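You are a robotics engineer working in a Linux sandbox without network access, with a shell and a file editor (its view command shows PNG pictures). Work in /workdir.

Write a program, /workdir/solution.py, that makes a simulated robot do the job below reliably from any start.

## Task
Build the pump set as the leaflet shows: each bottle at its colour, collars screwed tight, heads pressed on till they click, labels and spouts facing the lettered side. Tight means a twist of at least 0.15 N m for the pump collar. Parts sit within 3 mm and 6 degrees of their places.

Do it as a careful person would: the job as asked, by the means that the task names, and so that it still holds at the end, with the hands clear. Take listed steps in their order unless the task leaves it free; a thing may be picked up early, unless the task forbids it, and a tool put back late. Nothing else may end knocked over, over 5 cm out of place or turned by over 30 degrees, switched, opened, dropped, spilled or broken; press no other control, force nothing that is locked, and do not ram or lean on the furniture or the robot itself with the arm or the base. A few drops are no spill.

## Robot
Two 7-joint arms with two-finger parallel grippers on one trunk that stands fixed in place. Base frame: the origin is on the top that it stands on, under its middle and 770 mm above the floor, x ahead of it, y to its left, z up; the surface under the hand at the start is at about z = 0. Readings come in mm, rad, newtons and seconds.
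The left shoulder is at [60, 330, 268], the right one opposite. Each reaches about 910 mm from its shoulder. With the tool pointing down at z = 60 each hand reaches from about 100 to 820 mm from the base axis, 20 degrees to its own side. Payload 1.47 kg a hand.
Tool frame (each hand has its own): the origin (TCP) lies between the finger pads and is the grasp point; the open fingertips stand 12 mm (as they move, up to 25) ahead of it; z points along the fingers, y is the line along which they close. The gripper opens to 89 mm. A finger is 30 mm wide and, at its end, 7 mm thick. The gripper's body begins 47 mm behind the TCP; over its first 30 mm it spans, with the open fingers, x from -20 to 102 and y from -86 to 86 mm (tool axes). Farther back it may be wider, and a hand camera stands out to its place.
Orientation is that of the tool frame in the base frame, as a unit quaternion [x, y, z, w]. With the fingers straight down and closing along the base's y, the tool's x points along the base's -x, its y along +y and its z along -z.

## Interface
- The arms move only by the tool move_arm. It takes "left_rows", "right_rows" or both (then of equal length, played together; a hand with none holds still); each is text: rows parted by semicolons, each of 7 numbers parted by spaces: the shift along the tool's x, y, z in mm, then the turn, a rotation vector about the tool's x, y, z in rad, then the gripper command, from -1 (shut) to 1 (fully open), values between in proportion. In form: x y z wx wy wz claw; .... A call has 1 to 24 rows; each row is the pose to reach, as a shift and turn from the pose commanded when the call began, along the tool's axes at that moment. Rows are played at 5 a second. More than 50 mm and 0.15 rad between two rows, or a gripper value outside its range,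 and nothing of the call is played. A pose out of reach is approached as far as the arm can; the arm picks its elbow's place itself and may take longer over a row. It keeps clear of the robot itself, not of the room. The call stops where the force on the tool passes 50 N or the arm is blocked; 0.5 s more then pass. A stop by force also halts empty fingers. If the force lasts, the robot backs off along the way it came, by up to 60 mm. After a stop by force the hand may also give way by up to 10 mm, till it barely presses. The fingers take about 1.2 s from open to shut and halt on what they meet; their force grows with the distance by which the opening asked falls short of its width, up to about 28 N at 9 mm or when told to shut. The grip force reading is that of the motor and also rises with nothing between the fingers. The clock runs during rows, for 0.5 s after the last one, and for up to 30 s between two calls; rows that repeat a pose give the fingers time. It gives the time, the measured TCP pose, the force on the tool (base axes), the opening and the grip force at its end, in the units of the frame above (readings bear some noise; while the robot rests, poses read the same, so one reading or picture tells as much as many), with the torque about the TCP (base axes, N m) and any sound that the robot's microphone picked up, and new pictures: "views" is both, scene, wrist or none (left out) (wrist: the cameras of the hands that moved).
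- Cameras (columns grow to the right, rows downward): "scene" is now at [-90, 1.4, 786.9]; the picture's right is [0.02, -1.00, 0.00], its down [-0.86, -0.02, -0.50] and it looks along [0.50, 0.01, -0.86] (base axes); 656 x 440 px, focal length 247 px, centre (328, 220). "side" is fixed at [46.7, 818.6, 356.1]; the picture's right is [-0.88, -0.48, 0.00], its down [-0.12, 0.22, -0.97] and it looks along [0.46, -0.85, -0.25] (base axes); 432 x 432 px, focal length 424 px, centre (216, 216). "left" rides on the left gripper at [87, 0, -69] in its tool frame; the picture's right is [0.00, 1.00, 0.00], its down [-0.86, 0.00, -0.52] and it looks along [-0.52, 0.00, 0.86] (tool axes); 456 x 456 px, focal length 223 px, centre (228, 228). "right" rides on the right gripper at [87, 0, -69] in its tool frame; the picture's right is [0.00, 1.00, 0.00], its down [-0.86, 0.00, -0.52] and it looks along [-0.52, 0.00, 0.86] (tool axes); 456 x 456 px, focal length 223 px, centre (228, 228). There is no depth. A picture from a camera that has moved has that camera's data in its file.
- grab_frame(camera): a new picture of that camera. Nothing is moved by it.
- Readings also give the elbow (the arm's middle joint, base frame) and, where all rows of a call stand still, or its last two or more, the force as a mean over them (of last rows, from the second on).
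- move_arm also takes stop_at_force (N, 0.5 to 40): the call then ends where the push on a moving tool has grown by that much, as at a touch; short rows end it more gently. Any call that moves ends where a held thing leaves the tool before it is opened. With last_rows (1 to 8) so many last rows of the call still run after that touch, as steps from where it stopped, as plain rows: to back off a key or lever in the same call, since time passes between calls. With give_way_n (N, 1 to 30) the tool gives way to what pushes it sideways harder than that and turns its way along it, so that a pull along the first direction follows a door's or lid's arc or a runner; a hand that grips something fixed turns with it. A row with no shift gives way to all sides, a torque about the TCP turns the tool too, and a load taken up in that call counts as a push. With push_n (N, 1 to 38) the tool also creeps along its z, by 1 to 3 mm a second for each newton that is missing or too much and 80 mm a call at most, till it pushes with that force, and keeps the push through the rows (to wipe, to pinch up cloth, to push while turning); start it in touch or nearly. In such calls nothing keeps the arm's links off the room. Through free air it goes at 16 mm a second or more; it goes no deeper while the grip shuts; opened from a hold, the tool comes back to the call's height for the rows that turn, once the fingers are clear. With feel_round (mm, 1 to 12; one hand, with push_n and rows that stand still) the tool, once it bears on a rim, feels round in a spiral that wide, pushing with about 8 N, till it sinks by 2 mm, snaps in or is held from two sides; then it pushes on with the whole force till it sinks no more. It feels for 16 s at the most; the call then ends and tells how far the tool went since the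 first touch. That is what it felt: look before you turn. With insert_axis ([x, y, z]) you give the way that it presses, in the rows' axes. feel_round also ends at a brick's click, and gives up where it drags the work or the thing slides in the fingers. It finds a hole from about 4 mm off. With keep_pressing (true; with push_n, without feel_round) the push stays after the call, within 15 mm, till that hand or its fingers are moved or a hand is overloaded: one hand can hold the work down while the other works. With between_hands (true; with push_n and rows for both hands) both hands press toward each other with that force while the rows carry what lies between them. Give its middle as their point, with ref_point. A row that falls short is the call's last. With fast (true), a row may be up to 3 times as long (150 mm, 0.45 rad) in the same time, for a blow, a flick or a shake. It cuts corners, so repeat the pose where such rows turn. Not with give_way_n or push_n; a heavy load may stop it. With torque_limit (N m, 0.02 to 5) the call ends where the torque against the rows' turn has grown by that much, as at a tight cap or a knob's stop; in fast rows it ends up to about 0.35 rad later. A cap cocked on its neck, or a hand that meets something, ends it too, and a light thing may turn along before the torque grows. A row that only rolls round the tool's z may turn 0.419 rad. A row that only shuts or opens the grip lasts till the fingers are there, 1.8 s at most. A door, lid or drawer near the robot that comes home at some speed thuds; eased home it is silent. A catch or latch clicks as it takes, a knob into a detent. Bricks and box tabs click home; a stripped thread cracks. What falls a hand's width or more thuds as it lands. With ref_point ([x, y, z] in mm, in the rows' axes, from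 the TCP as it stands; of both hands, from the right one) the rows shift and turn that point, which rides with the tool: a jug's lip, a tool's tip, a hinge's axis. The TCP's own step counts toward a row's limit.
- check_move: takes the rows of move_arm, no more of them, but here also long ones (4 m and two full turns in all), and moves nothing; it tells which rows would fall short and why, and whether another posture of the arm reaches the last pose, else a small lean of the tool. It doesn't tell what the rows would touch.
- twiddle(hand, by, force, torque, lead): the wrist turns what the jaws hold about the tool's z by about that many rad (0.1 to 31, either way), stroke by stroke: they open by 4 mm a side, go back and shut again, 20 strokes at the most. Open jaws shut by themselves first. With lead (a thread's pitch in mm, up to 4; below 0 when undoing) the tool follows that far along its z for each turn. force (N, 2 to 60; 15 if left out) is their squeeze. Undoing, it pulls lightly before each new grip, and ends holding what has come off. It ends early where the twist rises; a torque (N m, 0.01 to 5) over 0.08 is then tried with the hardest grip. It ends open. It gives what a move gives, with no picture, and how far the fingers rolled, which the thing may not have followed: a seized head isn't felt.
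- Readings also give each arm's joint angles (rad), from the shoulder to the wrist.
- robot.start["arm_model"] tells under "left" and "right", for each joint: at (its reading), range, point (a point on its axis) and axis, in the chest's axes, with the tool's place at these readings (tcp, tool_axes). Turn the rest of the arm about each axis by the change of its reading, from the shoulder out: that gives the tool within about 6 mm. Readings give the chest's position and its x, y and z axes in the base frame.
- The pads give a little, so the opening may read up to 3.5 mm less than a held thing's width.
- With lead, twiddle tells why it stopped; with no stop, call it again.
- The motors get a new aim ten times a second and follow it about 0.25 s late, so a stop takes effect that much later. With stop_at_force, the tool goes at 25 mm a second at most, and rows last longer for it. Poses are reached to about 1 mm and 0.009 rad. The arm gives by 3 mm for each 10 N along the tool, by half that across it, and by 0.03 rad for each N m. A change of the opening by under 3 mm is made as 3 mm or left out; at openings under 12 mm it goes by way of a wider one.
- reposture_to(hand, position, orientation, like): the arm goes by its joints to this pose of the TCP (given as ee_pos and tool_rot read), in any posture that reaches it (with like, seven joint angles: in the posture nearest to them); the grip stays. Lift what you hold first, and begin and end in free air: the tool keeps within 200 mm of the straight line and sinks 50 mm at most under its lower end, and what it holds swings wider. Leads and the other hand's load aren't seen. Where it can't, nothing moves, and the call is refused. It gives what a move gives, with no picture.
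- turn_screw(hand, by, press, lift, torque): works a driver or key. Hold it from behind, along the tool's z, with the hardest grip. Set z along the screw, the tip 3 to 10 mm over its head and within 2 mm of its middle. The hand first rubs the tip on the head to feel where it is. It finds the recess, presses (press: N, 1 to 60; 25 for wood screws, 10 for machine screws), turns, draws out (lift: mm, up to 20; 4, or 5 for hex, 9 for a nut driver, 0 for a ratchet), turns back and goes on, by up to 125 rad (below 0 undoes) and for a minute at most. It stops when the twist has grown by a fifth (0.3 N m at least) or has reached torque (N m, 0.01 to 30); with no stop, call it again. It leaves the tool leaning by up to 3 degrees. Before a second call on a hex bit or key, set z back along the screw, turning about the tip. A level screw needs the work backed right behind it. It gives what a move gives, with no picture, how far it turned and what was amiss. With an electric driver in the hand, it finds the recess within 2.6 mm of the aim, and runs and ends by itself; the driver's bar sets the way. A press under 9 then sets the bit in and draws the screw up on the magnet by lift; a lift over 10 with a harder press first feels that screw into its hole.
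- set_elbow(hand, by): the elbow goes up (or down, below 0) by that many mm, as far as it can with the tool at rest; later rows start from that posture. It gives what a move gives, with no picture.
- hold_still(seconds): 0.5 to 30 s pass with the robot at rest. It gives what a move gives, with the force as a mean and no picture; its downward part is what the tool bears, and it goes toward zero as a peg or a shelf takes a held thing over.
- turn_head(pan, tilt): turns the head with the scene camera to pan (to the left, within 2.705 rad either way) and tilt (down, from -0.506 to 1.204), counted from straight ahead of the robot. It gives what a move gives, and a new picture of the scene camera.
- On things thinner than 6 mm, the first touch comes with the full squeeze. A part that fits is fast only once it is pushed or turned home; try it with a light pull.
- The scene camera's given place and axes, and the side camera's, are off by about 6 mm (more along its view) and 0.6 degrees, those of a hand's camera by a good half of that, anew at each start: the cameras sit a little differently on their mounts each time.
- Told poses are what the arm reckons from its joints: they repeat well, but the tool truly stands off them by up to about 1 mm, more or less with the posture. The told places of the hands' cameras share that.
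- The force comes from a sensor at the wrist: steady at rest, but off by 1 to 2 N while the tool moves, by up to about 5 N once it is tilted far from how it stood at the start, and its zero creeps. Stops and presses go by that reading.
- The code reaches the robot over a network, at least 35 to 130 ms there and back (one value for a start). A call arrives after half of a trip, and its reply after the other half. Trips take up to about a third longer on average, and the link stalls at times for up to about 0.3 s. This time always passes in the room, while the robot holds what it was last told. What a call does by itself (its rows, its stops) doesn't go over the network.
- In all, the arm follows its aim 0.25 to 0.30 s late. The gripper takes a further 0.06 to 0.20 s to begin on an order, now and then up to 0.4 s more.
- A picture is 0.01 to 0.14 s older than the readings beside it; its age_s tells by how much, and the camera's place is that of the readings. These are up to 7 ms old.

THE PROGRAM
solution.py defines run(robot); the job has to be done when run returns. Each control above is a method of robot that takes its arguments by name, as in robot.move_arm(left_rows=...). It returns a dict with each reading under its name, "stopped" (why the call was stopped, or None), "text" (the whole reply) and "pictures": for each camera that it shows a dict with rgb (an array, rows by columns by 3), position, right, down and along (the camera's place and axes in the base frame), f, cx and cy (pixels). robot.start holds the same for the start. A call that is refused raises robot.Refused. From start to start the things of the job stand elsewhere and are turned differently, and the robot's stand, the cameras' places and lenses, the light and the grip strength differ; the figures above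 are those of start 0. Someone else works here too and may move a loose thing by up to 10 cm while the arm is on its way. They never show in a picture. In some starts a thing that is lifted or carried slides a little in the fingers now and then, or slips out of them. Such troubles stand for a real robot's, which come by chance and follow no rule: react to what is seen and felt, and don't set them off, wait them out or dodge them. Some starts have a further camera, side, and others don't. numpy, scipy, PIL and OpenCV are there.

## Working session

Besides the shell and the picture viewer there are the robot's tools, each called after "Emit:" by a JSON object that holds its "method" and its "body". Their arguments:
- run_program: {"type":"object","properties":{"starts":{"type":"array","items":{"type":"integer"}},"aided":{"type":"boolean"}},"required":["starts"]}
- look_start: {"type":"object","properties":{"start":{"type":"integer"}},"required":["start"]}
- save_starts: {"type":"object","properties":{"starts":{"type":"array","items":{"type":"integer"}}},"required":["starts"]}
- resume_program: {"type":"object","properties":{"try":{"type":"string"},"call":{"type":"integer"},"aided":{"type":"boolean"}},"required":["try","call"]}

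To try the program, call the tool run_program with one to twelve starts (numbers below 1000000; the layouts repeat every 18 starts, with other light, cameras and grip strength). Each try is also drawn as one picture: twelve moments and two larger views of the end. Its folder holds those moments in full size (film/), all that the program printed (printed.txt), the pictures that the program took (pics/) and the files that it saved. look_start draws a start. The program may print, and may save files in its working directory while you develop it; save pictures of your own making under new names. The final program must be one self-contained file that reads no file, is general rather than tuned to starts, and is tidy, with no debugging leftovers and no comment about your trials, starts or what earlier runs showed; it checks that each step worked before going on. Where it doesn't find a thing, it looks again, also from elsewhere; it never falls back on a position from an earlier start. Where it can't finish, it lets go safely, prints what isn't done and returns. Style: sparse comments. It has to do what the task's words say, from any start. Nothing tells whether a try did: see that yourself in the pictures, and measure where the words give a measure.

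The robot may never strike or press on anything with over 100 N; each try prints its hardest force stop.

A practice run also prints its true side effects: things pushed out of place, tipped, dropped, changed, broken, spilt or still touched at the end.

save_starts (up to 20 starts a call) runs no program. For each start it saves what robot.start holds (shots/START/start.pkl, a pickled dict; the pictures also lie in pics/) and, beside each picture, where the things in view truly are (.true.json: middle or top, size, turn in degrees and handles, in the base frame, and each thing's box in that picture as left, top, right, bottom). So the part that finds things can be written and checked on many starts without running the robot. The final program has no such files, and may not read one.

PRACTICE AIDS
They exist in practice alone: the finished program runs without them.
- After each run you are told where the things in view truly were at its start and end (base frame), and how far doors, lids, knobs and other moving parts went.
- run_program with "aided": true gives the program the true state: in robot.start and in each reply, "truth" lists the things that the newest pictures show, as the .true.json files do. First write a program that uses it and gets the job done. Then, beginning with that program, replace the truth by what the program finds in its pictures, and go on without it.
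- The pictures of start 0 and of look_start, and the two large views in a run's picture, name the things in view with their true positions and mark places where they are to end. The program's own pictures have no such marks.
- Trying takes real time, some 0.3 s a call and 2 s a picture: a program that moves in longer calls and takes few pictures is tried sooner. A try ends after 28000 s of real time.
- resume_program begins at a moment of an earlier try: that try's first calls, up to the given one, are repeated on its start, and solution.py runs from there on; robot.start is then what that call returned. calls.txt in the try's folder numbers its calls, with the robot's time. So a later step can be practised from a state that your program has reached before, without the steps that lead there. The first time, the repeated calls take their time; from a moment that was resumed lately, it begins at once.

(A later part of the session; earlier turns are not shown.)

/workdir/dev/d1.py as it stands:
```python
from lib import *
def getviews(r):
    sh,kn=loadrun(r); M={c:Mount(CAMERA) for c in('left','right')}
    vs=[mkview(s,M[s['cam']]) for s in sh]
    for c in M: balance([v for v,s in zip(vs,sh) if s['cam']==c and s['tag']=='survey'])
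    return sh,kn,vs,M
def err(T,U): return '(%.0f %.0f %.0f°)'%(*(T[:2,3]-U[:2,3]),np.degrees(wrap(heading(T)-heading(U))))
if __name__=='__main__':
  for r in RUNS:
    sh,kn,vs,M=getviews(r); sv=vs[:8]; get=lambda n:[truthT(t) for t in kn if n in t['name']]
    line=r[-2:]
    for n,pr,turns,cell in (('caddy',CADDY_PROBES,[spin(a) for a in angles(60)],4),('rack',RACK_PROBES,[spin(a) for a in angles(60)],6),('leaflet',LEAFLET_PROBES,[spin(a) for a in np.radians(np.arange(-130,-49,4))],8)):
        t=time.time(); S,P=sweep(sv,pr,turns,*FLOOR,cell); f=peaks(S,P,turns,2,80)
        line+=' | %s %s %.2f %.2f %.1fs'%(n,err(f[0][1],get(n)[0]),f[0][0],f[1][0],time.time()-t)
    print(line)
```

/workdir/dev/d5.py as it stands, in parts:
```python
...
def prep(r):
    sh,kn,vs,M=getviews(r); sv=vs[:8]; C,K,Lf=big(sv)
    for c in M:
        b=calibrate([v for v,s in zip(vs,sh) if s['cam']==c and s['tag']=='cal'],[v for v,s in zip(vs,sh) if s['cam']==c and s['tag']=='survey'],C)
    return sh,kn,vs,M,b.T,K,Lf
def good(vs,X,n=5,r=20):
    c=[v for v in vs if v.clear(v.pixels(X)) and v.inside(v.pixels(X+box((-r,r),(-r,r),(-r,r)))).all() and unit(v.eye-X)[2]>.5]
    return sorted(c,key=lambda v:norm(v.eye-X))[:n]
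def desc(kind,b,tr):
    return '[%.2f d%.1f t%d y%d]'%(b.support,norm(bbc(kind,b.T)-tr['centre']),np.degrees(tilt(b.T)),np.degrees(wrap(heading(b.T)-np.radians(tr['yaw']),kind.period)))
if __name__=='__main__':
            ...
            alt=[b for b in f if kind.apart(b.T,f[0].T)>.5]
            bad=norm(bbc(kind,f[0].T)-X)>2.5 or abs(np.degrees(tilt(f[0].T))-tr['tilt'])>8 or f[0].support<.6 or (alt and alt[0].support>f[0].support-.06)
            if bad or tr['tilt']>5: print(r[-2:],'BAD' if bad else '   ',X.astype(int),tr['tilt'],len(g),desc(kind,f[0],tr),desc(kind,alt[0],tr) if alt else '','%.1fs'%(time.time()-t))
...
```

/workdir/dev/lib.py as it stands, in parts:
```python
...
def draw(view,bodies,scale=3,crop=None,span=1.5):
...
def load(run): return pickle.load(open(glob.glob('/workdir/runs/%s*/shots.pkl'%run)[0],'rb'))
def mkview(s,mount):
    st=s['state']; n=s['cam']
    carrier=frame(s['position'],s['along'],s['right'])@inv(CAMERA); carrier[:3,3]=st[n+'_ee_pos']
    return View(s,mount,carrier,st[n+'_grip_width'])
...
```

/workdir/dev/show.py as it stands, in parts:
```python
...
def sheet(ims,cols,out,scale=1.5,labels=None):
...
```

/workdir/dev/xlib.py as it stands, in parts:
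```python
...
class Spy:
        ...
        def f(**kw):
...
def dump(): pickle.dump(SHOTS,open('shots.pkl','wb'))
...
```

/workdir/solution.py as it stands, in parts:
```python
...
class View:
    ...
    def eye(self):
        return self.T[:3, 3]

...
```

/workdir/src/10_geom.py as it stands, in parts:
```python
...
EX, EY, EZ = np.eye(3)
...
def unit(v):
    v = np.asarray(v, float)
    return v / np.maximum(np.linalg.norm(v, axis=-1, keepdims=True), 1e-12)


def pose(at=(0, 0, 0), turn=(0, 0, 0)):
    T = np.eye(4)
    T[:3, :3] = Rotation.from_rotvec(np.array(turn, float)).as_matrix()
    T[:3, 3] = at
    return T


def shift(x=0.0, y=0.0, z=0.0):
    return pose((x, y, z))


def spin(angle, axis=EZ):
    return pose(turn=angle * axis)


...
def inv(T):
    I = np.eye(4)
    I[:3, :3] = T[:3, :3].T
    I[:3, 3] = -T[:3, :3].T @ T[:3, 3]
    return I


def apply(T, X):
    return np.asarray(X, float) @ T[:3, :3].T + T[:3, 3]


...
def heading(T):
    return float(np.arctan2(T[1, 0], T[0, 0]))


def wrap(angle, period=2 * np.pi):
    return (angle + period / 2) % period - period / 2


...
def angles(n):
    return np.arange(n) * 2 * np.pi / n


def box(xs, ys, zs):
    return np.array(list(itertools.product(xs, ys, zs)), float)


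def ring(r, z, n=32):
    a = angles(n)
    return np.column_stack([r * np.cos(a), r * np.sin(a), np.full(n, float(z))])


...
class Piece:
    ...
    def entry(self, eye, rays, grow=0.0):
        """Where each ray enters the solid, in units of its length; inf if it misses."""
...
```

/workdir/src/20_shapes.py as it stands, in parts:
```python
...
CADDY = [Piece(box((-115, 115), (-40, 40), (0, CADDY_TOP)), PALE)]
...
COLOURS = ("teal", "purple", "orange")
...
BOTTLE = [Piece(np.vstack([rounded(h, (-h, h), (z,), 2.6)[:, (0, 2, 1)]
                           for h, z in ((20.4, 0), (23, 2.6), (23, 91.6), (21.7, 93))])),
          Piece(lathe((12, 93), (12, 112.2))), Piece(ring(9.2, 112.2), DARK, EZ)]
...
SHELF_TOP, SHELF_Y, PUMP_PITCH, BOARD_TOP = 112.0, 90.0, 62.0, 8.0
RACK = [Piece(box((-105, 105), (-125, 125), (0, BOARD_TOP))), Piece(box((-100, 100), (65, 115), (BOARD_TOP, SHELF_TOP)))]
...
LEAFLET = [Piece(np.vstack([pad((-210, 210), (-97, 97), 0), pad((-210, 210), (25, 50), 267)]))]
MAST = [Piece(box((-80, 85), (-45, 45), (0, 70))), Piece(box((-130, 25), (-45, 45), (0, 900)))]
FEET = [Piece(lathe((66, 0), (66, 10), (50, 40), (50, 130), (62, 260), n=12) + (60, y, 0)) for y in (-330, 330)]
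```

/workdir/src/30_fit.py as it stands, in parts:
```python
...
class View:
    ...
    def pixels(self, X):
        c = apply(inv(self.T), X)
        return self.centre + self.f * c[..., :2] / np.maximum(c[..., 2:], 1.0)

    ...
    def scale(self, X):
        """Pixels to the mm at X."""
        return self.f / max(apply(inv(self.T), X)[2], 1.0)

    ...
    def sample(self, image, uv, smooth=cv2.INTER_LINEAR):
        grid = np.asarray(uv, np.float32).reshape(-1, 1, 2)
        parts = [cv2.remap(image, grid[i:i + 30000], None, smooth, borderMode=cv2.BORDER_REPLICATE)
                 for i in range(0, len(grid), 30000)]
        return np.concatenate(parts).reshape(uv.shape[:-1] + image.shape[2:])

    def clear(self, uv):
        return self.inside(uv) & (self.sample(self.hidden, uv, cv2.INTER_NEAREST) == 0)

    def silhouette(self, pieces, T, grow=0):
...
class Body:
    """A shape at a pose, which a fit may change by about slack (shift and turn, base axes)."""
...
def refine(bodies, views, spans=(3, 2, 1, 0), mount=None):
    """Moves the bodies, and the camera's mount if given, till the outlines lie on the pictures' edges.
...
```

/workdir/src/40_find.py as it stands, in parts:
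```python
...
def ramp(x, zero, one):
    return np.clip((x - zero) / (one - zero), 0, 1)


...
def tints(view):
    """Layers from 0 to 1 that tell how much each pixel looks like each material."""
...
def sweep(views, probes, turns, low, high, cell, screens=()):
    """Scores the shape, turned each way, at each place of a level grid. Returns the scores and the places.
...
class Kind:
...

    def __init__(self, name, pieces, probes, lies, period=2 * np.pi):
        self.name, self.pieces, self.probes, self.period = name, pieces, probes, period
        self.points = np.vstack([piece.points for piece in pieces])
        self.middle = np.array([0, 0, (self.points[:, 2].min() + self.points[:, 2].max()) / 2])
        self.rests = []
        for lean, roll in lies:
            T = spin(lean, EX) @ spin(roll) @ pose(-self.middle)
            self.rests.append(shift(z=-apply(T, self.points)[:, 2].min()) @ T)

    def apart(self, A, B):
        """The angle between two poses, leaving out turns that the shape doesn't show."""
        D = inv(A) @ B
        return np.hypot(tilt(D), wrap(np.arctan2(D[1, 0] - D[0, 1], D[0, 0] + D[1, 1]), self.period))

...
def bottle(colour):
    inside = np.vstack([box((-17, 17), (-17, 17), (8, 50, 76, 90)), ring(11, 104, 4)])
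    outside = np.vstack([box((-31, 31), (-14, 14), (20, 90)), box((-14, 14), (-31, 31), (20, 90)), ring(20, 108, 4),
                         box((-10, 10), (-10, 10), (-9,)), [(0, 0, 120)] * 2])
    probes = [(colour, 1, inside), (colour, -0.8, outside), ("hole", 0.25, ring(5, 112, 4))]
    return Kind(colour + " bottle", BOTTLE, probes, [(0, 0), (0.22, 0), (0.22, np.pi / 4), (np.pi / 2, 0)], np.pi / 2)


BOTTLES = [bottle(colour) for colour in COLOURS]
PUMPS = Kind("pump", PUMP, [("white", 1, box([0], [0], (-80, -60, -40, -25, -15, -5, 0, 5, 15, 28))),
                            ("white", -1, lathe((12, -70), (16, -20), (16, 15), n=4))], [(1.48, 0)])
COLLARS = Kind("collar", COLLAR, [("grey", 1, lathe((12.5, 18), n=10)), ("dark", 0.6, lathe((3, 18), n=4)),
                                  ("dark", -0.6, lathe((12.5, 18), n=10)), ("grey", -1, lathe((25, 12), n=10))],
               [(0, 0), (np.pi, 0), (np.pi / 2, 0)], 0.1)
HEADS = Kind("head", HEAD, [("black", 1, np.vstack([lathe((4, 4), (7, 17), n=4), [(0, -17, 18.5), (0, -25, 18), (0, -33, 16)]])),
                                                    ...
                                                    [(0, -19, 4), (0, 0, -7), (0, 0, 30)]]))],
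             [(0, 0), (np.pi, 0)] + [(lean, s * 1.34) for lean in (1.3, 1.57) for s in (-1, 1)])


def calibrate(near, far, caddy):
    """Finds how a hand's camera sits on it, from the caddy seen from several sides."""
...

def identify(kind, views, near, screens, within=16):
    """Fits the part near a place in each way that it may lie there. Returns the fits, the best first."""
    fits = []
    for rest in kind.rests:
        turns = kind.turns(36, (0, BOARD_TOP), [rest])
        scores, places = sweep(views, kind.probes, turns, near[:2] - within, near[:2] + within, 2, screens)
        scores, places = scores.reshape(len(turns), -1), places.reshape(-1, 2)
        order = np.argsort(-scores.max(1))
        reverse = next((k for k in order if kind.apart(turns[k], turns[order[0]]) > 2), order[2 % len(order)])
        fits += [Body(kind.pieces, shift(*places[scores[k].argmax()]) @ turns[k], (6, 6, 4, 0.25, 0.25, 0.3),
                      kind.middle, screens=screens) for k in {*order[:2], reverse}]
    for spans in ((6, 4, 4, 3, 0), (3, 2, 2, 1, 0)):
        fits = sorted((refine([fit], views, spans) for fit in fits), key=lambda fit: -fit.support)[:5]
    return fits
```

```bash
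cd /workdir; python3 - <<'E'
import re
p='src/40_find.py'; s=open(p).read()
i=s.index('def identify(')
s=s[:i]+'''def overlap(kind, T, views):
    """How well the shape covers the pixels of its material, and no others near it."""
    shares = []
    for view in views:
        seen, tint = view.hidden == 0, tints(view)[kind.probes[0][0]]
        inner = view.silhouette(kind.pieces, T) * seen
        outer = cv2.dilate(inner, np.ones((1 + 2 * int(0.2 * kind.length * view.scale(T[:3, 3])),) * 2, np.uint8)) * seen
        shares.append((tint * inner).sum() / (inner.sum() + (tint * (outer - inner)).sum() + 1))
    return float(np.mean(shares))


def identify(kind, views, near, screens, within=16):
    """Fits the part near a place in each way that it may lie there. Returns the fits, the best first."""
    def ranked(poses, spans):
        fits = [refine([Body(kind.pieces, T, (6, 6, 4, 0.25, 0.25, 0.3), kind.middle, screens=screens)], views, spans)
                for T in poses]
        for fit in fits:
            fit.merit = fit.support + overlap(kind, fit.T, views)
        return sorted(fits, key=lambda fit: -fit.merit)

    poses = []
    for rest in kind.rests:
        turns = kind.turns(36, (0, BOARD_TOP), [rest])
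        scores, places = sweep(views, kind.probes, turns, near[:2] - within, near[:2] + within, 2, screens)
        scores, places = scores.reshape(len(turns), -1), places.reshape(-1, 2)
        order = np.argsort(-scores.max(1))
        reverse = next((k for k in order if kind.apart(turns[k], turns[order[0]]) > 2), order[2 % len(order)])
        poses += [shift(*places[scores[k].argmax()]) @ turns[k] for k in {*order[:2], reverse}]
    poses = [fit.T for fit in ranked(poses, (6, 4, 4, 3, 0))[:4]]
    poses += [T @ shift(z=2 * kind.waist) @ spin(np.pi, EY) for T in poses[:2]]
    return ranked(poses, (5, 3, 2, 2, 1, 0))
'''
s=s.replace('''    def __init__(self, name, pieces, probes, lies, period=2 * np.pi):
        self.name, self.pieces, self.probes, self.period = name, pieces, probes, period
''','''    def __init__(self, name, pieces, probes, lies, waist, period=2 * np.pi):
        self.name, self.pieces, self.probes, self.waist, self.period = name, pieces, probes, waist, period
''')
s=s.replace('''        self.rests = []
''','''        self.length, self.rests = float(np.ptp(self.points, axis=0).max()), []
''')
s=s.replace("(np.pi / 2, 0)], np.pi / 2)","(np.pi / 2, 0)], 46.5, np.pi / 2)")
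s=s.replace("[(1.48, 0)])","[(1.48, 0)], -5, 0.1)")
s=s.replace("(np.pi / 2, 0)], 0.1)","(np.pi / 2, 0)], 10, 0.1)")
s=s.replace("for s in (-1, 1)])\n\n\ndef calibrate","for s in (-1, 1)], 15)\n\n\ndef calibrate")
open(p,'w').write(s)
p='dev/d5.py'; s=open(p).read()
s=s.replace("'[%.2f d%.1f t%d y%d]'%(b.support,","'[%.2f %.2f d%.1f t%d y%d]'%(b.support,b.merit,").replace("alt[0].support>f[0].support-.06","alt[0].merit>f[0].merit-.06")
open(p,'w').write(s)
E
cd dev; (python3 d5.py b survey > o1.txt &  python3 d5.py h survey,close > o2.txt; wait); cat o1.txt; echo; cat o2.txt
```

```text
18 BAD [343 367  64] 0 4 [0.72 1.47 d20.2 t178 y0] [0.69 1.44 d2.5 t1 y0] 1.2s
18 BAD [402 281  64] 0 4 [0.80 1.51 d19.5 t179 y0] [0.75 1.46 d1.2 t1 y0] 1.2s
18     [219 232  24] 90 5 [0.78 1.30 d1.5 t89 y-1] [0.65 1.12 d17.6 t91 y0] 1.5s
19 BAD [406 288  64] 0 4 [0.88 1.60 d1.0 t0 y0] [0.86 1.59 d17.7 t179 y0] 1.2s
19 BAD [482 300  64] 0 3 [0.87 1.50 d1.5 t0 y0] [0.85 1.49 d17.0 t178 y0] 1.0s
19 BAD [329 300  64] 0 4 [0.84 1.63 d1.1 t0 y0] [0.82 1.61 d18.4 t179 y0] 1.2s
20 BAD [433 383  64] 0 3 [0.91 1.58 d0.9 t0 y0] [0.86 1.54 d18.1 t179 y0] 0.9s
20 BAD [183 388  64] 0 3 [0.87 1.70 d0.5 t0 y0] [0.87 1.69 d18.7 t179 y0] 0.9s
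21 BAD [315 329  64] 0 4 [0.89 1.59 d19.3 t179 y0] [0.86 1.57 d0.6 t0 y-1] 1.2s
21 BAD [440 299  64] 0 4 [0.91 1.59 d0.9 t0 y0] [0.90 1.58 d18.7 t179 y0] 1.2s
21 BAD [197 219  61] 13 5 [0.75 1.39 d17.9 t166 y-1] [0.74 1.38 d0.9 t13 y0] 1.4s
22 BAD [349 281  64] 0 4 [0.84 1.58 d18.3 t179 y0] [0.82 1.56 d0.6 t0 y0] 1.1s
22 BAD [261 327  64] 0 4 [0.87 1.67 d0.3 t0 y1] [0.84 1.64 d17.7 t179 y1] 1.1s
23 BAD [344 256  64] 0 4 [0.91 1.71 d18.0 t179 y0] [0.90 1.70 d0.4 t0 y0] 1.2s
23 BAD [464 233  64] 0 4 [0.85 1.54 d1.0 t0 y0] [0.83 1.53 d17.6 t179 y0] 1.2s
23 BAD [252 221  64] 0 4 [0.87 1.66 d0.7 t0 y0] [0.84 1.63 d18.2 t179 y0] 1.3s
24 BAD [297 280  64] 0 4 [0.85 1.64 d1.8 t0 y0] [0.85 1.63 d19.9 t179 y0] 1.3s
24 BAD [388 272  64] 0 4 [0.90 1.60 d19.3 t179 y0] [0.86 1.56 d1.3 t0 y0] 1.3s
24     [118 215  24] 90 5 [0.85 1.46 d0.7 t90 y0] [0.77 1.37 d18.4 t89 y0] 1.6s
25 BAD [314 377  64] 0 4 [0.83 1.49 d20.0 t179 y0] [0.81 1.48 d1.6 t0 y0] 1.2s
25 BAD [516 415  24] 90 3 [0.78 1.55 d3.9 t91 y0] [0.69 1.41 d18.8 t89 y0] 0.9s
25 BAD [188 361  64] 0 3 [0.76 1.47 d19.5 t179 y1] [0.74 1.45 d1.9 t0 y1] 0.9s
26 BAD [367 290  64] 0 4 [0.75 1.47 d18.8 t179 y0] [0.75 1.46 d1.0 t0 y1] 1.2s
26 BAD [516 370  62] 15 3 [0.77 1.57 d0.8 t14 y-2] [0.77 1.54 d17.6 t165 y0] 0.9s
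26 BAD [239 334  64] 0 3 [0.80 1.64 d18.7 t178 y0] [0.75 1.59 d1.0 t1 y0] 0.9s
27 BAD [362 249  64] 0 4 [0.88 1.66 d17.9 t179 y0] [0.88 1.65 d0.9 t0 y0] 1.3s
27 BAD [490 273  64] 0 4 [0.89 1.58 d1.2 t0 y0] [0.85 1.54 d17.3 t179 y0] 1.2s
27     [173 156  24] 90 5 [0.84 1.53 d1.2 t91 y0] [0.68 1.35 d17.8 t89 y0] 1.4s
28 BAD [333 368  64] 0 4 [0.73 1.48 d19.5 t179 y0] [0.71 1.45 d1.9 t0 y-1] 1.2s
28 BAD [475 324  64] 0 3 [0.77 1.48 d18.1 t178 y0] [0.77 1.47 d1.9 t0 y0] 1.0s
28 BAD [229 385  64] 0 3 [0.81 1.57 d1.3 t0 y0] [0.81 1.57 d18.4 t179 y0] 1.0s
29 BAD [385 341  64] 0 4 [0.87 1.62 d19.0 t179 y0] [0.85 1.59 d0.6 t0 y0] 1.3s
29 BAD [487 293  64] 0 3 [0.90 1.74 d0.9 t0 y0] [0.89 1.71 d17.9 t179 y0] 1.0s
29 BAD [273 276  64] 0 4 [0.85 1.63 d18.6 t179 y0] [0.84 1.62 d0.7 t0 y0] 1.3s
30 BAD [322 362  64] 0 4 [0.74 1.40 d18.9 t178 y0] [0.71 1.38 d1.6 t1 y0] 1.4s
30 BAD [414 369  64] 0 4 [0.76 1.43 d17.9 t179 y0] [0.72 1.40 d1.6 t0 y0] 1.3s
30 BAD [221 298  64] 0 4 [0.79 1.67 d19.0 t178 y0] [0.76 1.64 d1.3 t1 y0] 1.3s
31 BAD [262 363  64] 0 4 [0.86 1.58 d1.3 t0 y1] [0.83 1.55 d18.5 t179 y1] 1.3s
31 BAD [342 378  64] 0 4 [0.84 1.57 d17.8 t179 y1] [0.83 1.57 d1.6 t0 y1] 1.3s
31 BAD [166 426  64] 0 3 [0.88 1.69 d2.0 t0 y0] [0.87 1.67 d18.0 t179 y0] 1.0s
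32 BAD [367 185  64] 0 5 [0.87 1.61 d19.3 t179 y0] [0.84 1.59 d0.9 t0 y0] 1.7s
32 BAD [458 202  64] 0 4 [0.86 1.58 d1.1 t0 y0] [0.81 1.53 d18.0 t179 y0] 1.4s
32 BAD [279 329  24] 90 4 [0.45 0.92 d8.5 t88 y-11] [0.39 0.80 d15.9 t91 y27] 1.4s
33 BAD [373 325  64] 0 4 [0.81 1.58 d18.8 t179 y0] [0.80 1.57 d1.3 t0 y0] 1.4s
33     [409 195  24] 90 5 [0.71 1.29 d1.9 t90 y1] [0.61 1.13 d18.7 t88 y1] 1.7s
33 BAD [238 329  64] 0 3 [0.88 1.66 d18.6 t179 y0] [0.82 1.60 d0.7 t0 y0] 1.0s
34 BAD [403 434  64] 0 3 [0.91 1.65 d0.6 t0 y0] [0.89 1.62 d18.8 t179 y0] 1.0s
34     [471 321  61] 12 3 [0.85 1.55 d0.5 t11 y0] [0.79 1.49 d18.7 t167 y0] 1.0s
34 BAD [258 357  64] 0 3 [0.85 1.63 d0.7 t0 y0] [0.81 1.59 d18.4 t179 y0] 1.0s
35 BAD [324 348  64] 0 4 [0.80 1.47 d19.5 t178 y-1] [0.78 1.46 d1.6 t1 y-1] 1.3s
35 BAD [415 377  64] 0 3 [0.81 1.50 d18.4 t179 y1] [0.80 1.49 d0.6 t0 y0] 1.0s
35     [177 477  24] 90 3 [0.70 1.43 d1.5 t92 y1] [0.63 1.35 d17.8 t89 y0] 1.1s

18     [ 264 -353   11] 180 5 [0.90 1.71 d1.2 t179 y0] [0.66 1.42 d10.0 t2 y-179] 1.8s
19     [ 202 -188   11] 180 5 [0.93 1.70 d0.7 t179 y0] [0.70 1.44 d11.4 t4 y-179] 1.8s
20     [ 134 -119   11] 180 5 [0.92 1.58 d0.5 t178 y0] [0.65 1.30 d12.2 t9 y-177] 1.8s
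22     [ 240 -258    8] 75 5 [0.87 1.63 d1.1 t75 y-2] [0.32 0.74 d8.3 t86 y122] 2.0s
25     [201 -47  11] 180 5 [0.91 1.67 d1.7 t178 y0] [0.68 1.41 d10.6 t9 y-179] 2.0s
25 BAD [ 212 -322   19] 0 3 [0.84 1.51 d2.2 t10 y0] [0.78 1.44 d9.2 t165 y-179] 1.1s
27     [ 270 -148   11] 180 5 [0.87 1.55 d0.6 t177 y0] [0.66 1.33 d6.8 t7 y179] 1.9s
27     [ 263 -452    9] 90 4 [0.91 1.57 d1.6 t88 y-4] [0.63 1.26 d4.0 t16 y-88] 1.3s
28     [ 196 -335   11] 180 3 [0.89 1.58 d1.6 t176 y1] [0.61 1.27 d6.4 t2 y-179] 1.1s
29     [ 236 -115    8] 75 5 [0.90 1.64 d0.8 t75 y1] [0.62 1.31 d2.8 t41 y-29] 2.0s
30     [ 254 -337    8] 75 5 [0.77 1.48 d1.2 t76 y0] [0.50 1.15 d1.2 t44 y18] 1.8s
32     [ 213 -251   10] 24 5 [0.89 1.61 d1.2 t24 y0] [0.62 1.29 d5.5 t39 y-15] 1.9s
33     [226 -59   9] 90 5 [0.88 1.64 d0.8 t90 y2] [0.39 0.86 d8.5 t75 y-136] 1.9s
```

```bash
cd /workdir; python3 - <<'E'
p='src/40_find.py'; s=open(p).read()
s=s.replace("for T in poses[:2]]","for T in poses[:2] if abs(T[2, 2]) < 0.6]")
open(p,'w').write(s)
E
cd dev; cat > v8.py <<'E'
from d5 import *
ims=[];labels=[]
for k,X,c in ((14,(279,329,24),2),(7,(516,415,24),1),(15,(409,195,24),1)):
    sh,kn,vs,M,C,K,Lf=prep(RUNS[k]); X=np.array(X,float)
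    scr=[(RACK[1:2],K),(MAST+FEET,np.eye(4)),(LEAFLET,Lf),(CADDY[:1],C)]
    g=good(vs[:8],X,5,40); f=identify(BOTTLES[c],g,X+(3,-3,0),scr,20)
    for v in (g+g)[:4]:
        cc=190*v.scale(X); ims.append(cv2.resize(draw(v,f[:1],230/cc,cc),(230,230))); labels.append(k)
    for v in (g+g)[:4]:
        cc=190*v.scale(X); u=mkview(sh[vs.index(v)],v.mount); u.rgb=np.dstack([255*tints(v)[COLOURS[c]]]*3); ims.append(cv2.resize(draw(u,f[:1],230/cc,cc),(230,230))); labels.append(k)
sheet(ims,8,'a.png',1,labels)
E
python3 v8.py
```

```text
(no output)
```

View /workdir/dev/a.png

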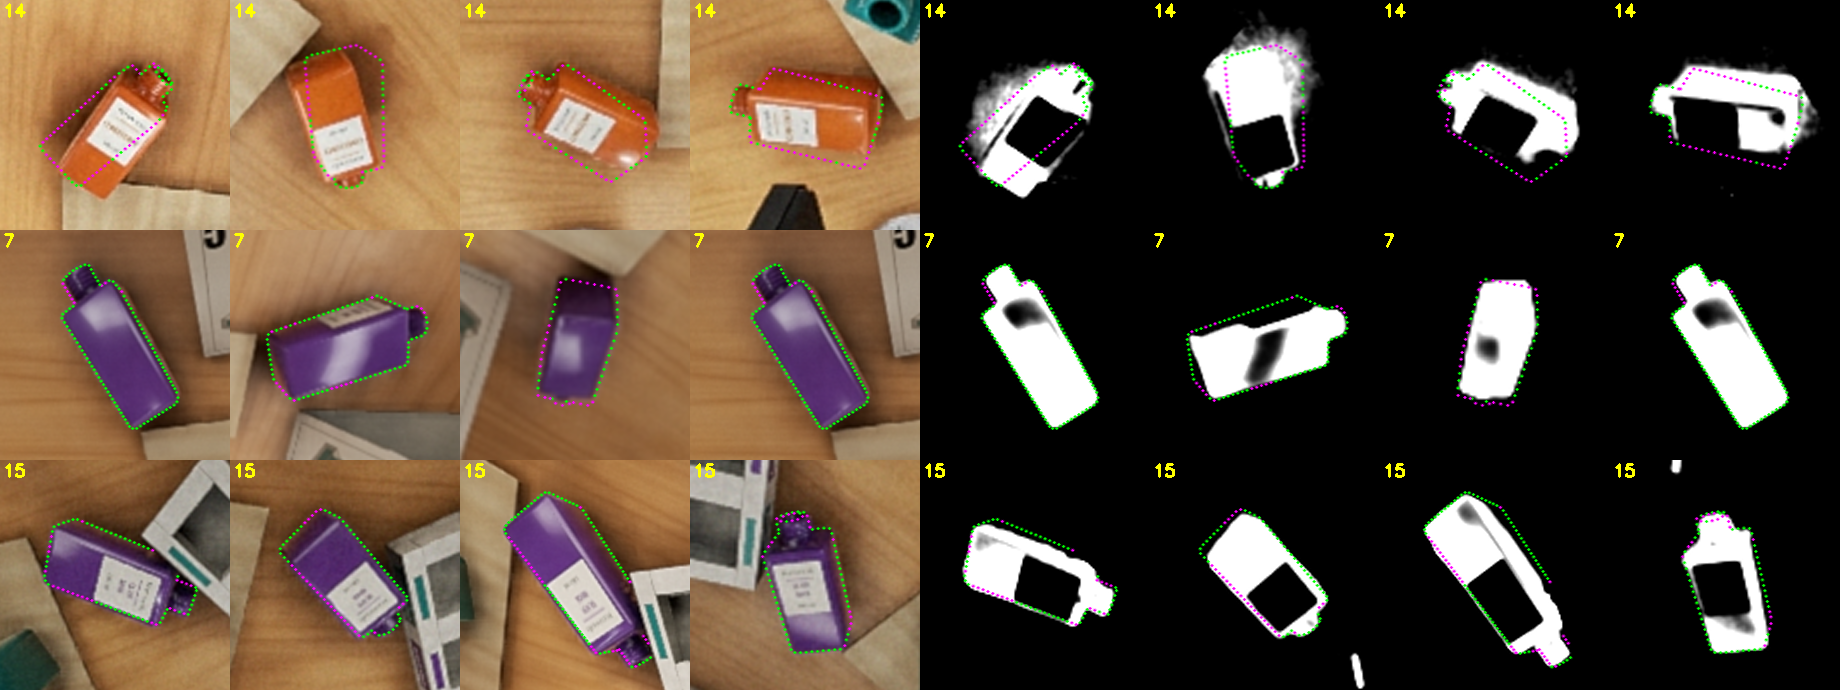

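```bash
cd /workdir; python3 - <<'E'
p='src/40_find.py'; s=open(p).read()
s=s.replace('''    probes = [(colour, 1, inside), (colour, -0.8, outside), ("hole", 0.25, ring(5, 112, 4))]
''','''    probes = [(colour, 1, inside), (colour, -0.8, outside), ("hole", 0.25, ring(5, 112, 4)),
              ("white", 0.3, box((-12, 12), (-12, 12), (54, 76))), ("white", -0.3, outside)]
''')
s=s.replace('''    return ranked(poses, (5, 3, 2, 2, 1, 0))
''','''    fits, random = ranked(poses, (5, 3, 2, 2, 1, 0)), np.random.default_rng(0)
    for _ in range(3):
        if 0.3 < fits[0].support < 0.65:
            centre = apply(fits[0].T, kind.middle)
            poses = [pose(centre + random.normal(0, 0.05 * kind.length, 3) * (1, 1, 0), random.normal(0, 0.2) * EZ)
                     @ pose(-centre) @ fits[0].T for _ in range(5)]
            fits = sorted(fits + ranked(poses, (8, 6, 4, 3, 2, 1, 0)), key=lambda fit: -fit.merit)
    return fits
''')
open(p,'w').write(s)
E
cd dev; (python3 d5.py b survey > o1.txt &  python3 d5.py c survey,close > o2.txt; wait); cat o1.txt; echo; cat o2.txt
```

```text
18 BAD [219 232  24] 90 5 [0.74 1.26 d4.8 t89 y0] [0.63 1.11 d19.4 t89 y0] 1.8s
21     [197 219  61] 13 5 [0.75 1.39 d0.9 t13 y0]  2.2s
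24     [118 215  24] 90 5 [0.85 1.46 d0.7 t90 y0] [0.77 1.37 d18.4 t89 y0] 1.7s
25 BAD [516 415  24] 90 3 [0.78 1.55 d3.9 t91 y0] [0.69 1.41 d18.8 t89 y0] 1.0s
26     [516 370  62] 15 3 [0.77 1.57 d0.8 t14 y-2]  1.0s
27 BAD [173 156  24] 90 5 [0.29 0.88 d18.9 t89 y27] [0.28 0.84 d20.6 t88 y26] 1.5s
32     [279 329  24] 90 4 [0.85 1.37 d2.2 t89 y0] [0.33 0.76 d20.8 t87 y-12] 1.4s
33     [409 195  24] 90 5 [0.72 1.30 d2.0 t91 y1] [0.62 1.14 d18.8 t88 y1] 1.5s
34     [471 321  61] 12 3 [0.85 1.55 d0.5 t11 y0]  0.9s
35     [177 477  24] 90 3 [0.70 1.43 d1.5 t92 y1] [0.63 1.35 d17.8 t89 y0] 1.0s

18     [335 -89  16] 26 5 [0.86 1.40 d1.0 t27 y-2] [0.59 1.13 d1.8 t155 y-1] 0.9s
18     [ 378 -313   16] 22 5 [0.83 1.31 d0.2 t22 y0] [0.55 1.02 d2.0 t159 y1] 0.9s
20     [290 -88  16] 23 5 [0.83 1.32 d0.7 t24 y-2] [0.56 1.05 d1.7 t160 y0] 0.9s
20     [ 287 -313   16] 22 5 [0.83 1.19 d0.4 t22 y-2] [0.66 1.02 d1.9 t159 y1] 0.8s
21     [ 329 -362   15] 21 5 [0.84 1.24 d1.0 t20 y0] [0.65 1.05 d1.9 t161 y-1] 0.8s
23     [ 330 -338   15] 21 5 [0.81 1.25 d0.7 t20 y1] [0.59 1.03 d1.0 t161 y2] 0.8s
24     [ 333 -197   16] 22 5 [0.87 1.40 d1.2 t22 y-1] [0.65 1.18 d2.7 t159 y1] 0.8s
28     [363 -86  15] 21 5 [0.83 1.41 d0.7 t22 y0] [0.59 1.17 d1.5 t158 y1] 0.8s
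30 BAD [ 367 -111   18] 0 5 [0.68 1.11 d1.3 t16 y1] [0.45 0.87 d3.1 t156 y1] 0.7s
31     [239 -31  16] 26 5 [0.82 1.35 d0.8 t26 y-1] [0.63 1.15 d1.4 t155 y0] 0.7s
32 BAD [ 360 -294   18] 0 5 [0.72 1.12 d0.2 t8 y0] [0.51 0.90 d4.4 t172 y0] 0.6s
34     [ 429 -238   16] 23 5 [0.84 1.45 d0.8 t23 y2] [0.59 1.20 d1.6 t158 y0] 0.6s
```

```bash
cd /workdir/dev; sed -i 's/((14,(279,329,24),2),(7,(516,415,24),1),(15,(409,195,24),1))/((9,(173,156,24),2),(0,(219,232,24),2),(6,(118,215,24),2))/' v8.py; cat >> v8.py <<'E'
for k in range(18):
    sh,kn,vs,M=getviews(RUNS[k]); X=np.array([t for t in kn if 'orange' in t['name']][0]['centre']); out=[]
    for v in good(vs[:8],X,3,40):
        rgb = cv2.GaussianBlur(v.rgb * v.mount.gains, (0, 0), 0.7); rgb *= 150 / np.median(rgb.mean(2)[v.hidden == 0]); l=np.log(rgb+12)
        a=v.sample(l,v.pixels(X+box((-8,0,8),(-8,0,8),(0,)))); b=v.sample(l,v.pixels(X*(1,1,0)+np.vstack([ring(60,0),ring(75,0)])))
        out.append('%.2f/%.2f  %.2f/%.2f'%(np.percentile(a[:,0]-a[:,1],70),np.percentile(b[:,0]-b[:,1],70),np.percentile(a[:,0]-a[:,2],70),np.percentile(b[:,0]-b[:,2],70)))
    print(k,' | '.join(out))
E
python3 v8.py
```

```text
0 0.03/0.39  0.08/0.86 | 0.37/0.37  0.71/0.85 | 0.17/0.33  0.27/0.78
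1 0.81/0.35  1.84/0.80 | 0.74/0.33  1.68/0.77 | 0.78/0.31  1.78/0.71
2 0.88/0.28  2.02/0.67 | 0.91/0.39  2.12/0.88 | 0.76/0.37  1.88/0.84
3 0.69/0.26  1.41/0.67 | 0.09/0.27  0.19/0.68 | 0.76/0.24  1.69/0.57
4 0.79/0.28  1.91/0.71 | 0.70/0.28  1.74/0.67 | 0.64/0.27  1.77/0.67
5 0.74/0.29  1.67/0.70 | 0.60/0.24  1.54/0.62 | 0.87/0.31  2.09/0.77
6 0.54/0.27  1.41/0.68 | 0.54/0.38  1.13/0.82 | 0.43/0.28  0.87/0.67
7 0.87/0.31  2.01/0.75 | 0.90/0.36  2.11/0.87 | 0.41/0.21  0.67/0.54
8 0.87/0.37  2.05/0.85 | 0.89/0.38  2.07/0.85 | 0.76/0.34  1.84/0.77
9 0.57/0.28  1.54/0.68 | 0.49/0.28  0.99/0.63 | 0.44/0.33  0.98/0.73
10 0.84/0.29  1.99/0.71 | 0.79/0.31  1.79/0.79 | 0.69/0.27  1.81/0.69
11 0.82/0.36  1.84/0.84 | 0.83/0.38  2.00/0.85 | 0.76/0.33  1.77/0.77
12 0.78/0.37  1.87/0.86 | 0.88/0.38  1.98/0.87 | 0.75/0.37  1.79/0.86
13 0.62/0.22  1.57/0.62 | 0.87/0.32  2.08/0.84 | 0.71/0.22  1.83/0.62
14 0.04/0.37  0.09/0.84 | 0.45/0.37  0.84/0.83 | 0.07/0.36  0.13/0.81
15 0.83/0.38  2.16/0.92 | 0.88/0.38  2.10/0.90 | 0.75/0.32  1.58/0.80
16 0.78/0.33  2.09/0.79 | 0.90/0.35  2.11/0.84 | 0.61/0.31  1.70/0.75
17 0.56/0.29  1.59/0.70 | 0.63/0.38  1.63/0.88 | 0.60/0.30  1.53/0.71
```

View /workdir/dev/a.png

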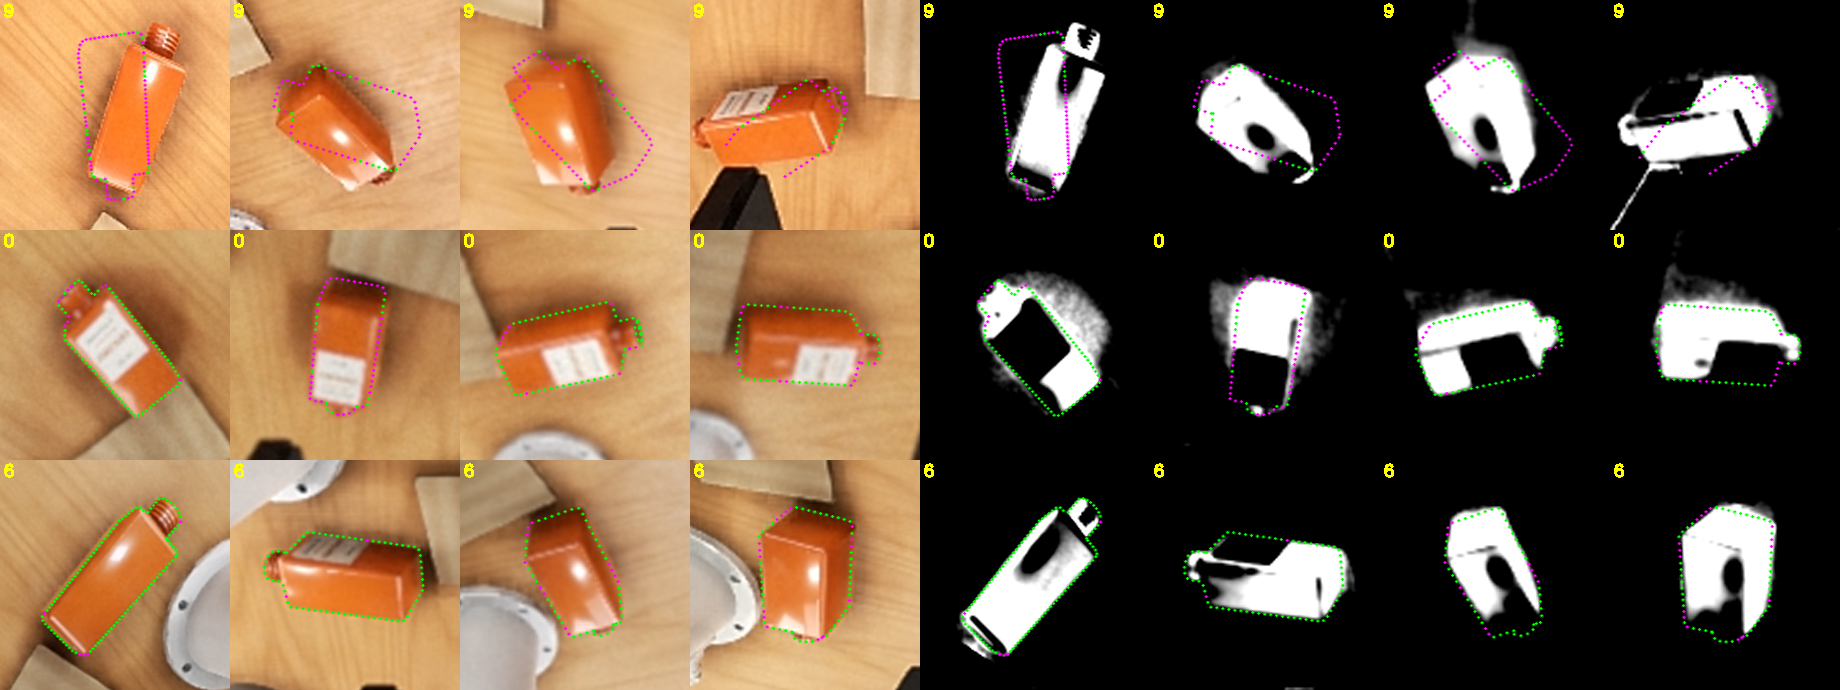

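```bash
cd /workdir/dev; cat > t2.py <<'E'
from d5 import *
for k,X,c in ((9,(173,156,24),2),(14,(279,329,24),2)):
    sh,kn,vs,M,C,K,Lf=prep(RUNS[k]); X=np.array(X,float); kind=BOTTLES[c]
    scr=[(RACK[1:2],K),(MAST+FEET,np.eye(4)),(LEAFLET,Lf),(CADDY[:1],C)]
    g=good(vs[:8],X,5,40); turns=kind.turns(36,(0,),[kind.rests[-1]])
    S,P=sweep(g,kind.probes,turns,X[:2]-20,X[:2]+20,2,scr); S=S.reshape(len(turns),-1); P=P.reshape(-1,2)
    t=time.time()
    for i in np.argsort(-S.max(1))[:12]:
        T=shift(*P[S[i].argmax()])@turns[i]; print(i*10,S[i].max().round(2),P[S[i].argmax()]-X[:2],round(overlap(kind,T,g),2))
    print(time.time()-t)
E
python3 t2.py
```

```text
140 0.45 [18. -4.] 0.59
120 0.43 [20.  4.] 0.65
330 0.42 [20. 14.] 0.48
110 0.41 [18.  4.] 0.66
90 0.41 [14. 10.] 0.53
130 0.4 [18. -4.] 0.62
70 0.4 [16. 18.] 0.45
320 0.4 [20. 10.] 0.53
80 0.39 [16. 10.] 0.49
0 0.38 [10. 16.] 0.38
340 0.38 [20. 20.] 0.42
60 0.37 [20. 20.] 0.42
0.03078007698059082
0 0.44 [ -8. -10.] 0.4
300 0.44 [  0. -16.] 0.41
140 0.44 [-4. 10.] 0.43
310 0.42 [  0. -16.] 0.44
120 0.42 [-4.  0.] 0.39
150 0.42 [0. 2.] 0.51
130 0.41 [-10.  14.] 0.34
160 0.41 [ 8. -2.] 0.45
330 0.41 [-4. -2.] 0.46
340 0.4 [ 0. -8.] 0.46
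170 0.4 [ 4. -2.] 0.43
350 0.4 [ -8. -10.] 0.44
0.025487422943115234
```

```bash
cd /workdir; sed -i 's/box((-14, 14), (-31, 31), (20, 90)), ring(20, 108, 4),/box((-30, 30), (-30, 30), (20, 90)), box((-20, 20), (-9, 9), [108]),/' src/40_find.py; cd dev; python3 t2.py; (python3 d5.py b survey > o1.txt &  python3 d2.py > o2.txt; wait); cat o1.txt; echo; cut -c1-75 o2.txt
```

```text
140 0.52 [18. -4.] 0.59
110 0.52 [18.  2.] 0.64
120 0.51 [20.  4.] 0.65
130 0.49 [20. -4.] 0.61
90 0.49 [12. 10.] 0.52
70 0.47 [14. 20.] 0.43
330 0.47 [20. 14.] 0.48
80 0.45 [12. 16.] 0.46
320 0.45 [20. 10.] 0.53
60 0.44 [20. 20.] 0.42
150 0.43 [20. -6.] 0.56
100 0.42 [8. 0.] 0.59
0.028263092041015625
150 0.53 [0. 2.] 0.51
160 0.5 [6. 2.] 0.46
140 0.49 [-4. 10.] 0.43
0 0.48 [-16.  -8.] 0.4
340 0.47 [-2. -8.] 0.47
330 0.47 [-4. -2.] 0.46
320 0.46 [  4. -12.] 0.44
310 0.46 [  0. -16.] 0.44
130 0.45 [-10.   6.] 0.39
350 0.44 [ -8. -10.] 0.44
300 0.43 [  0. -16.] 0.41
180 0.43 [12.  6.] 0.35
0.02411174774169922
18     [219 232  24] 90 5 [0.78 1.30 d1.5 t89 y-1] [0.65 1.12 d17.6 t91 y0] 1.7s
21     [197 219  61] 13 5 [0.74 1.38 d0.9 t13 y0]  1.6s
24     [118 215  24] 90 5 [0.85 1.46 d0.7 t90 y0] [0.77 1.37 d18.4 t89 y0] 1.6s
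25 BAD [516 415  24] 90 3 [0.78 1.55 d3.9 t91 y0] [0.69 1.41 d18.8 t89 y0] 1.0s
26     [516 370  62] 15 3 [0.78 1.58 d0.8 t14 y0]  1.0s
27     [173 156  24] 90 5 [0.78 1.46 d1.5 t91 y0] [0.65 1.30 d17.6 t90 y0] 1.5s
32     [279 329  24] 90 4 [0.87 1.39 d2.2 t89 y0] [0.72 1.21 d18.0 t90 y0] 1.2s
33     [409 195  24] 90 5 [0.72 1.30 d2.0 t91 y1] [0.61 1.13 d18.8 t88 y1] 1.5s
34     [471 321  61] 12 3 [0.85 1.55 d0.5 t11 y0]  0.8s
35 BAD [177 477  24] 90 3 [0.69 1.43 d2.7 t93 y0] [0.62 1.35 d17.8 t89 y0] 1.0s

18 t 7 12/0 .76 .22| p 5 0/0 .76 .22| o 24 89/90 .43 .22| collar 1.03*4 1.0
19 t 6 0/0 .75 .22| p 9 12/0 .74 .22| o 7 0/0 .59 .24| collar 1.27*4 1.11*4
20 t 6 0/0 .74 .19| p 5 0/0 .72 .19| o 12 12/0 .56 .25| collar .86*5 .81*2 
21 t 5 12/0 .67 .24| p 6 12/0 .66 .24| o 7 12/13 .40 .27| collar 1.09*6 .93
22 t 6 12/0 .63 .25| p 12 12/0 .71 .25| o 6 12/0 .53 .25| collar 1.16*4 1.0
23 t 6 12/0 .70 .23| p 13 12/0 .78 .22| o 3 12/0 .56 .23| collar .98*1 .83*
24 t 6 12/0 .64 .30| p 12 12/0 .65 .30| o 27 89/90 .48 .30| collar 1.16*2 .
25 t 9 12/0 .74 .26| p 5 89/90 .71 .26| o 8 12/0 .52 .26| collar .64(65,-40
26 t 10 12/0 .71 .23| p 7 12/15 .70 .22| o 2 12/0 .58 .22| collar 1.14*4 1.
27 t 6 12/0 .69 .23| p 9 12/0 .70 .24| o 18 89/90 .44 .24| collar .92*4 .80
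28 t 5 0/0 .65 .20| p 4 0/0 .65 .20| o 5 12/0 .58 .20| collar 1.02*4 1.01*3
29 t 4 0/0 .78 .25| p 8 12/0 .76 .25| o 8 12/0 .52 .29| collar .90*4 .80*4 
30 t 12 12/0 .72 .20| p 6 12/0 .66 .22| o 2 12/0 .53 .23| collar .62*5 .62*
31 t 4 12/0 .67 .26| p 9 12/0 .68 .26| o 2 12/0 .57 .26| collar 1.02*6 .98*
32 t 13 12/0 .68 .24| p 4 12/0 .71 .24| o 3 89/90 .47 .24| collar .98*4 .86
33 t 5 0/0 .71 .26| p 3 89/90 .65 .24| o 9 12/0 .52 .28| collar 1.12*4 1.00
34 t 8 12/0 .78 .25| p 6 12/12 .72 .25| o 5 0/0 .62 .25| collar 1.11*4 1.09
35 t 6 0/0 .66 .21| p 5 0/0 .69 .21| o 4 89/90 .50 .22| collar .96*4 .80*4 
```

```bash
cd /workdir; cat >> src/40_find.py <<'E'


def face_label(T, views, screens=(), held=False):
    """Turns a bottle's pose till its -y is the labelled face. Also tells how clear the case is."""
    spots = box(np.linspace(-15, 15, 7), [-23], np.linspace(47, 83, 9))
    sides, shares = [T @ spin(a) for a in angles(4)], []
    for side in sides:
        total, weights = 0.04, 0.1
        for view in views:
            S = view.carrier @ side if held else side
            X = apply(S, spots)
            seen = view.clear(view.pixels(X))
            for pieces, U in screens:
                eye = apply(inv(U), view.eye)
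                for piece in pieces:
                    if piece.facing is None:
                        seen &= piece.entry(eye, apply(inv(U), X) - eye, 1.0) > 1
            weight = seen * ramp(np.dot(unit(X.mean(0) - view.eye), S[:3, 1]), 0.15, 0.5)
            total += (weight * view.sample(tints(view)["grey"], view.pixels(X))).mean()
            weights += weight.mean()
        shares.append(total / weights)
    return sides[np.argmax(shares)], float(np.diff(sorted(shares))[-1])
E
cd dev; cat > d6.py <<'E'
from d5 import *
import os
def fits(k):
    f='cache_%d.pkl'%k
    sh,kn,vs,M,C,K,Lf=prep(RUNS[k]); scr=[(RACK[1:2],K),(MAST+FEET,np.eye(4)),(LEAFLET,Lf),(CADDY[:1],C)]
    get=lambda n:[t for t in kn if n in t['name']]
    if not os.path.exists(f):
        pickle.dump([identify(kind,good(vs[:8],np.array(get(c)[0]['centre']),5,40),np.array(get(c)[0]['centre']),scr,20)[0].T for kind,c in zip(BOTTLES,COLOURS)],open(f,'wb'))
    return sh,kn,vs,M,C,K,Lf,scr,pickle.load(open(f,'rb'))
if __name__=='__main__':
  for k in range(int(sys.argv[1]),18,2):
    sh,kn,vs,M,C,K,Lf,scr,Ts=fits(k); line='%d'%k
    for i,c in enumerate(COLOURS):
        tr=[t for t in kn if c in t['name']][0]
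        T,m=face_label(Ts[i],vs[:8],scr+[(BOTTLE,U) for U in Ts if U is not Ts[i]])
        line+=' | %s t%d dyaw %d m %.2f ny %.1f'%(c[0],tr['tilt'],np.degrees(wrap(heading(T)-np.radians(tr['yaw']))),m,-T[2,1])
    print(line)
E
(python3 d6.py 0 > o1.txt &  python3 d6.py 1 > o2.txt; wait); cat o1.txt o2.txt
```

```text
0 | t t0 dyaw 0 m 0.24 ny -0.0 | p t0 dyaw 0 m 0.69 ny -0.0 | o t90 dyaw -1 m 0.52 ny 1.0
2 | t t0 dyaw 0 m 0.24 ny 0.0 | p t0 dyaw 0 m 0.60 ny -0.0 | o t0 dyaw 0 m 0.28 ny -0.0
4 | t t0 dyaw 0 m 0.80 ny -0.0 | p t0 dyaw 0 m 0.49 ny 0.0 | o t0 dyaw 1 m 0.35 ny -0.0
6 | t t0 dyaw 0 m 0.88 ny -0.0 | p t0 dyaw 0 m 0.72 ny 0.0 | o t90 dyaw -89 m 0.05 ny -1.0
8 | t t0 dyaw 1 m 0.80 ny 0.0 | p t15 dyaw 0 m 0.11 ny -0.2 | o t0 dyaw 0 m 0.37 ny 0.0
10 | t t0 dyaw -1 m 0.63 ny -0.0 | p t0 dyaw 0 m 0.47 ny -0.0 | o t0 dyaw 0 m 0.19 ny -0.0
12 | t t0 dyaw 0 m 0.52 ny -0.0 | p t0 dyaw 0 m 0.47 ny 0.0 | o t0 dyaw 0 m 0.37 ny 0.0
14 | t t0 dyaw 0 m 0.89 ny 0.0 | p t0 dyaw 0 m 0.70 ny -0.0 | o t90 dyaw 0 m 0.51 ny 1.0
16 | t t0 dyaw 0 m 0.30 ny 0.0 | p t12 dyaw 0 m 0.47 ny 0.1 | o t0 dyaw 0 m 0.25 ny 0.0
1 | t t0 dyaw 0 m 0.47 ny -0.0 | p t0 dyaw 0 m 0.27 ny -0.0 | o t0 dyaw 0 m 0.50 ny -0.0
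3 | t t0 dyaw -1 m 0.68 ny 0.0 | p t0 dyaw 0 m 0.65 ny -0.0 | o t13 dyaw 0 m 0.65 ny 0.2
5 | t t0 dyaw 0 m 0.62 ny 0.0 | p t0 dyaw 0 m 0.52 ny -0.0 | o t0 dyaw 0 m 0.37 ny 0.0
7 | t t0 dyaw 0 m 0.53 ny 0.0 | p t90 dyaw -72 m 0.16 ny 0.1 | o t0 dyaw 2 m 0.44 ny 0.0
9 | t t0 dyaw 0 m 0.75 ny 0.0 | p t0 dyaw 0 m 0.54 ny -0.0 | o t90 dyaw -62 m 0.18 ny -0.0
11 | t t0 dyaw 0 m 0.49 ny -0.0 | p t0 dyaw 0 m 0.36 ny 0.0 | o t0 dyaw 0 m 0.02 ny 0.0
13 | t t0 dyaw 1 m 0.32 ny 0.0 | p t0 dyaw 1 m 0.12 ny 0.0 | o t0 dyaw 0 m 0.16 ny -0.0
15 | t t0 dyaw 0 m 0.65 ny 0.0 | p t90 dyaw 1 m 0.55 ny 1.0 | o t0 dyaw 0 m 0.41 ny -0.0
17 | t t0 dyaw -1 m 0.64 ny -0.0 | p t0 dyaw 0 m 0.54 ny -0.0 | o t90 dyaw 1 m 0.33 ny -1.0
```

```bash
cd /workdir/dev; cat > v9.py <<'E'
from d6 import *
ims=[];labels=[]
for k,i in ((11,2),(6,2),(13,1),(13,2),(8,1),(7,1),(9,2),(10,2),(0,0)):
    sh,kn,vs,M,C,K,Lf,scr,Ts=fits(k)
    T,m=face_label(Ts[i],vs[:8],scr+[(BOTTLE,U) for U in Ts if U is not Ts[i]])
    row=[]
    for a in range(4):
        S=T@spin(a*np.pi/2); G=np.dstack(np.meshgrid(np.linspace(-26,26,52),[-23],np.linspace(100,0,100),indexing='ij')).reshape(52,3,100).transpose(2,0,1)
        X=apply(S,G); c=sorted(vs[:8],key=lambda v:-np.dot(unit(X[35,26]-v.eye),S[:3,1])*v.clear(v.pixels(X[35,26])))
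        for v in c[:3]:
            f=np.dot(unit(X[35,26]-v.eye),S[:3,1]); im=v.sample(v.rgb,v.pixels(X))*(f>.15)*v.clear(v.pixels(X))[...,None]; g=255*v.sample(tints(v)['grey'],v.pixels(X))*(f>.15)
            im=np.hstack([im,np.dstack([g]*3)]).astype('u1').copy(); cv2.putText(im,'%.2f'%f,(0,98),0,.4,(255,255,0)); row.append(im)
        row.append(np.full((100,8,3),255,'u1'))
    ims.append(np.hstack(row))
cv2.imwrite('a.png',cv2.resize(np.vstack(ims)[...,::-1],None,fx=1.3,fy=1.3))
E
python3 v9.py
```

```text
(no output)
```

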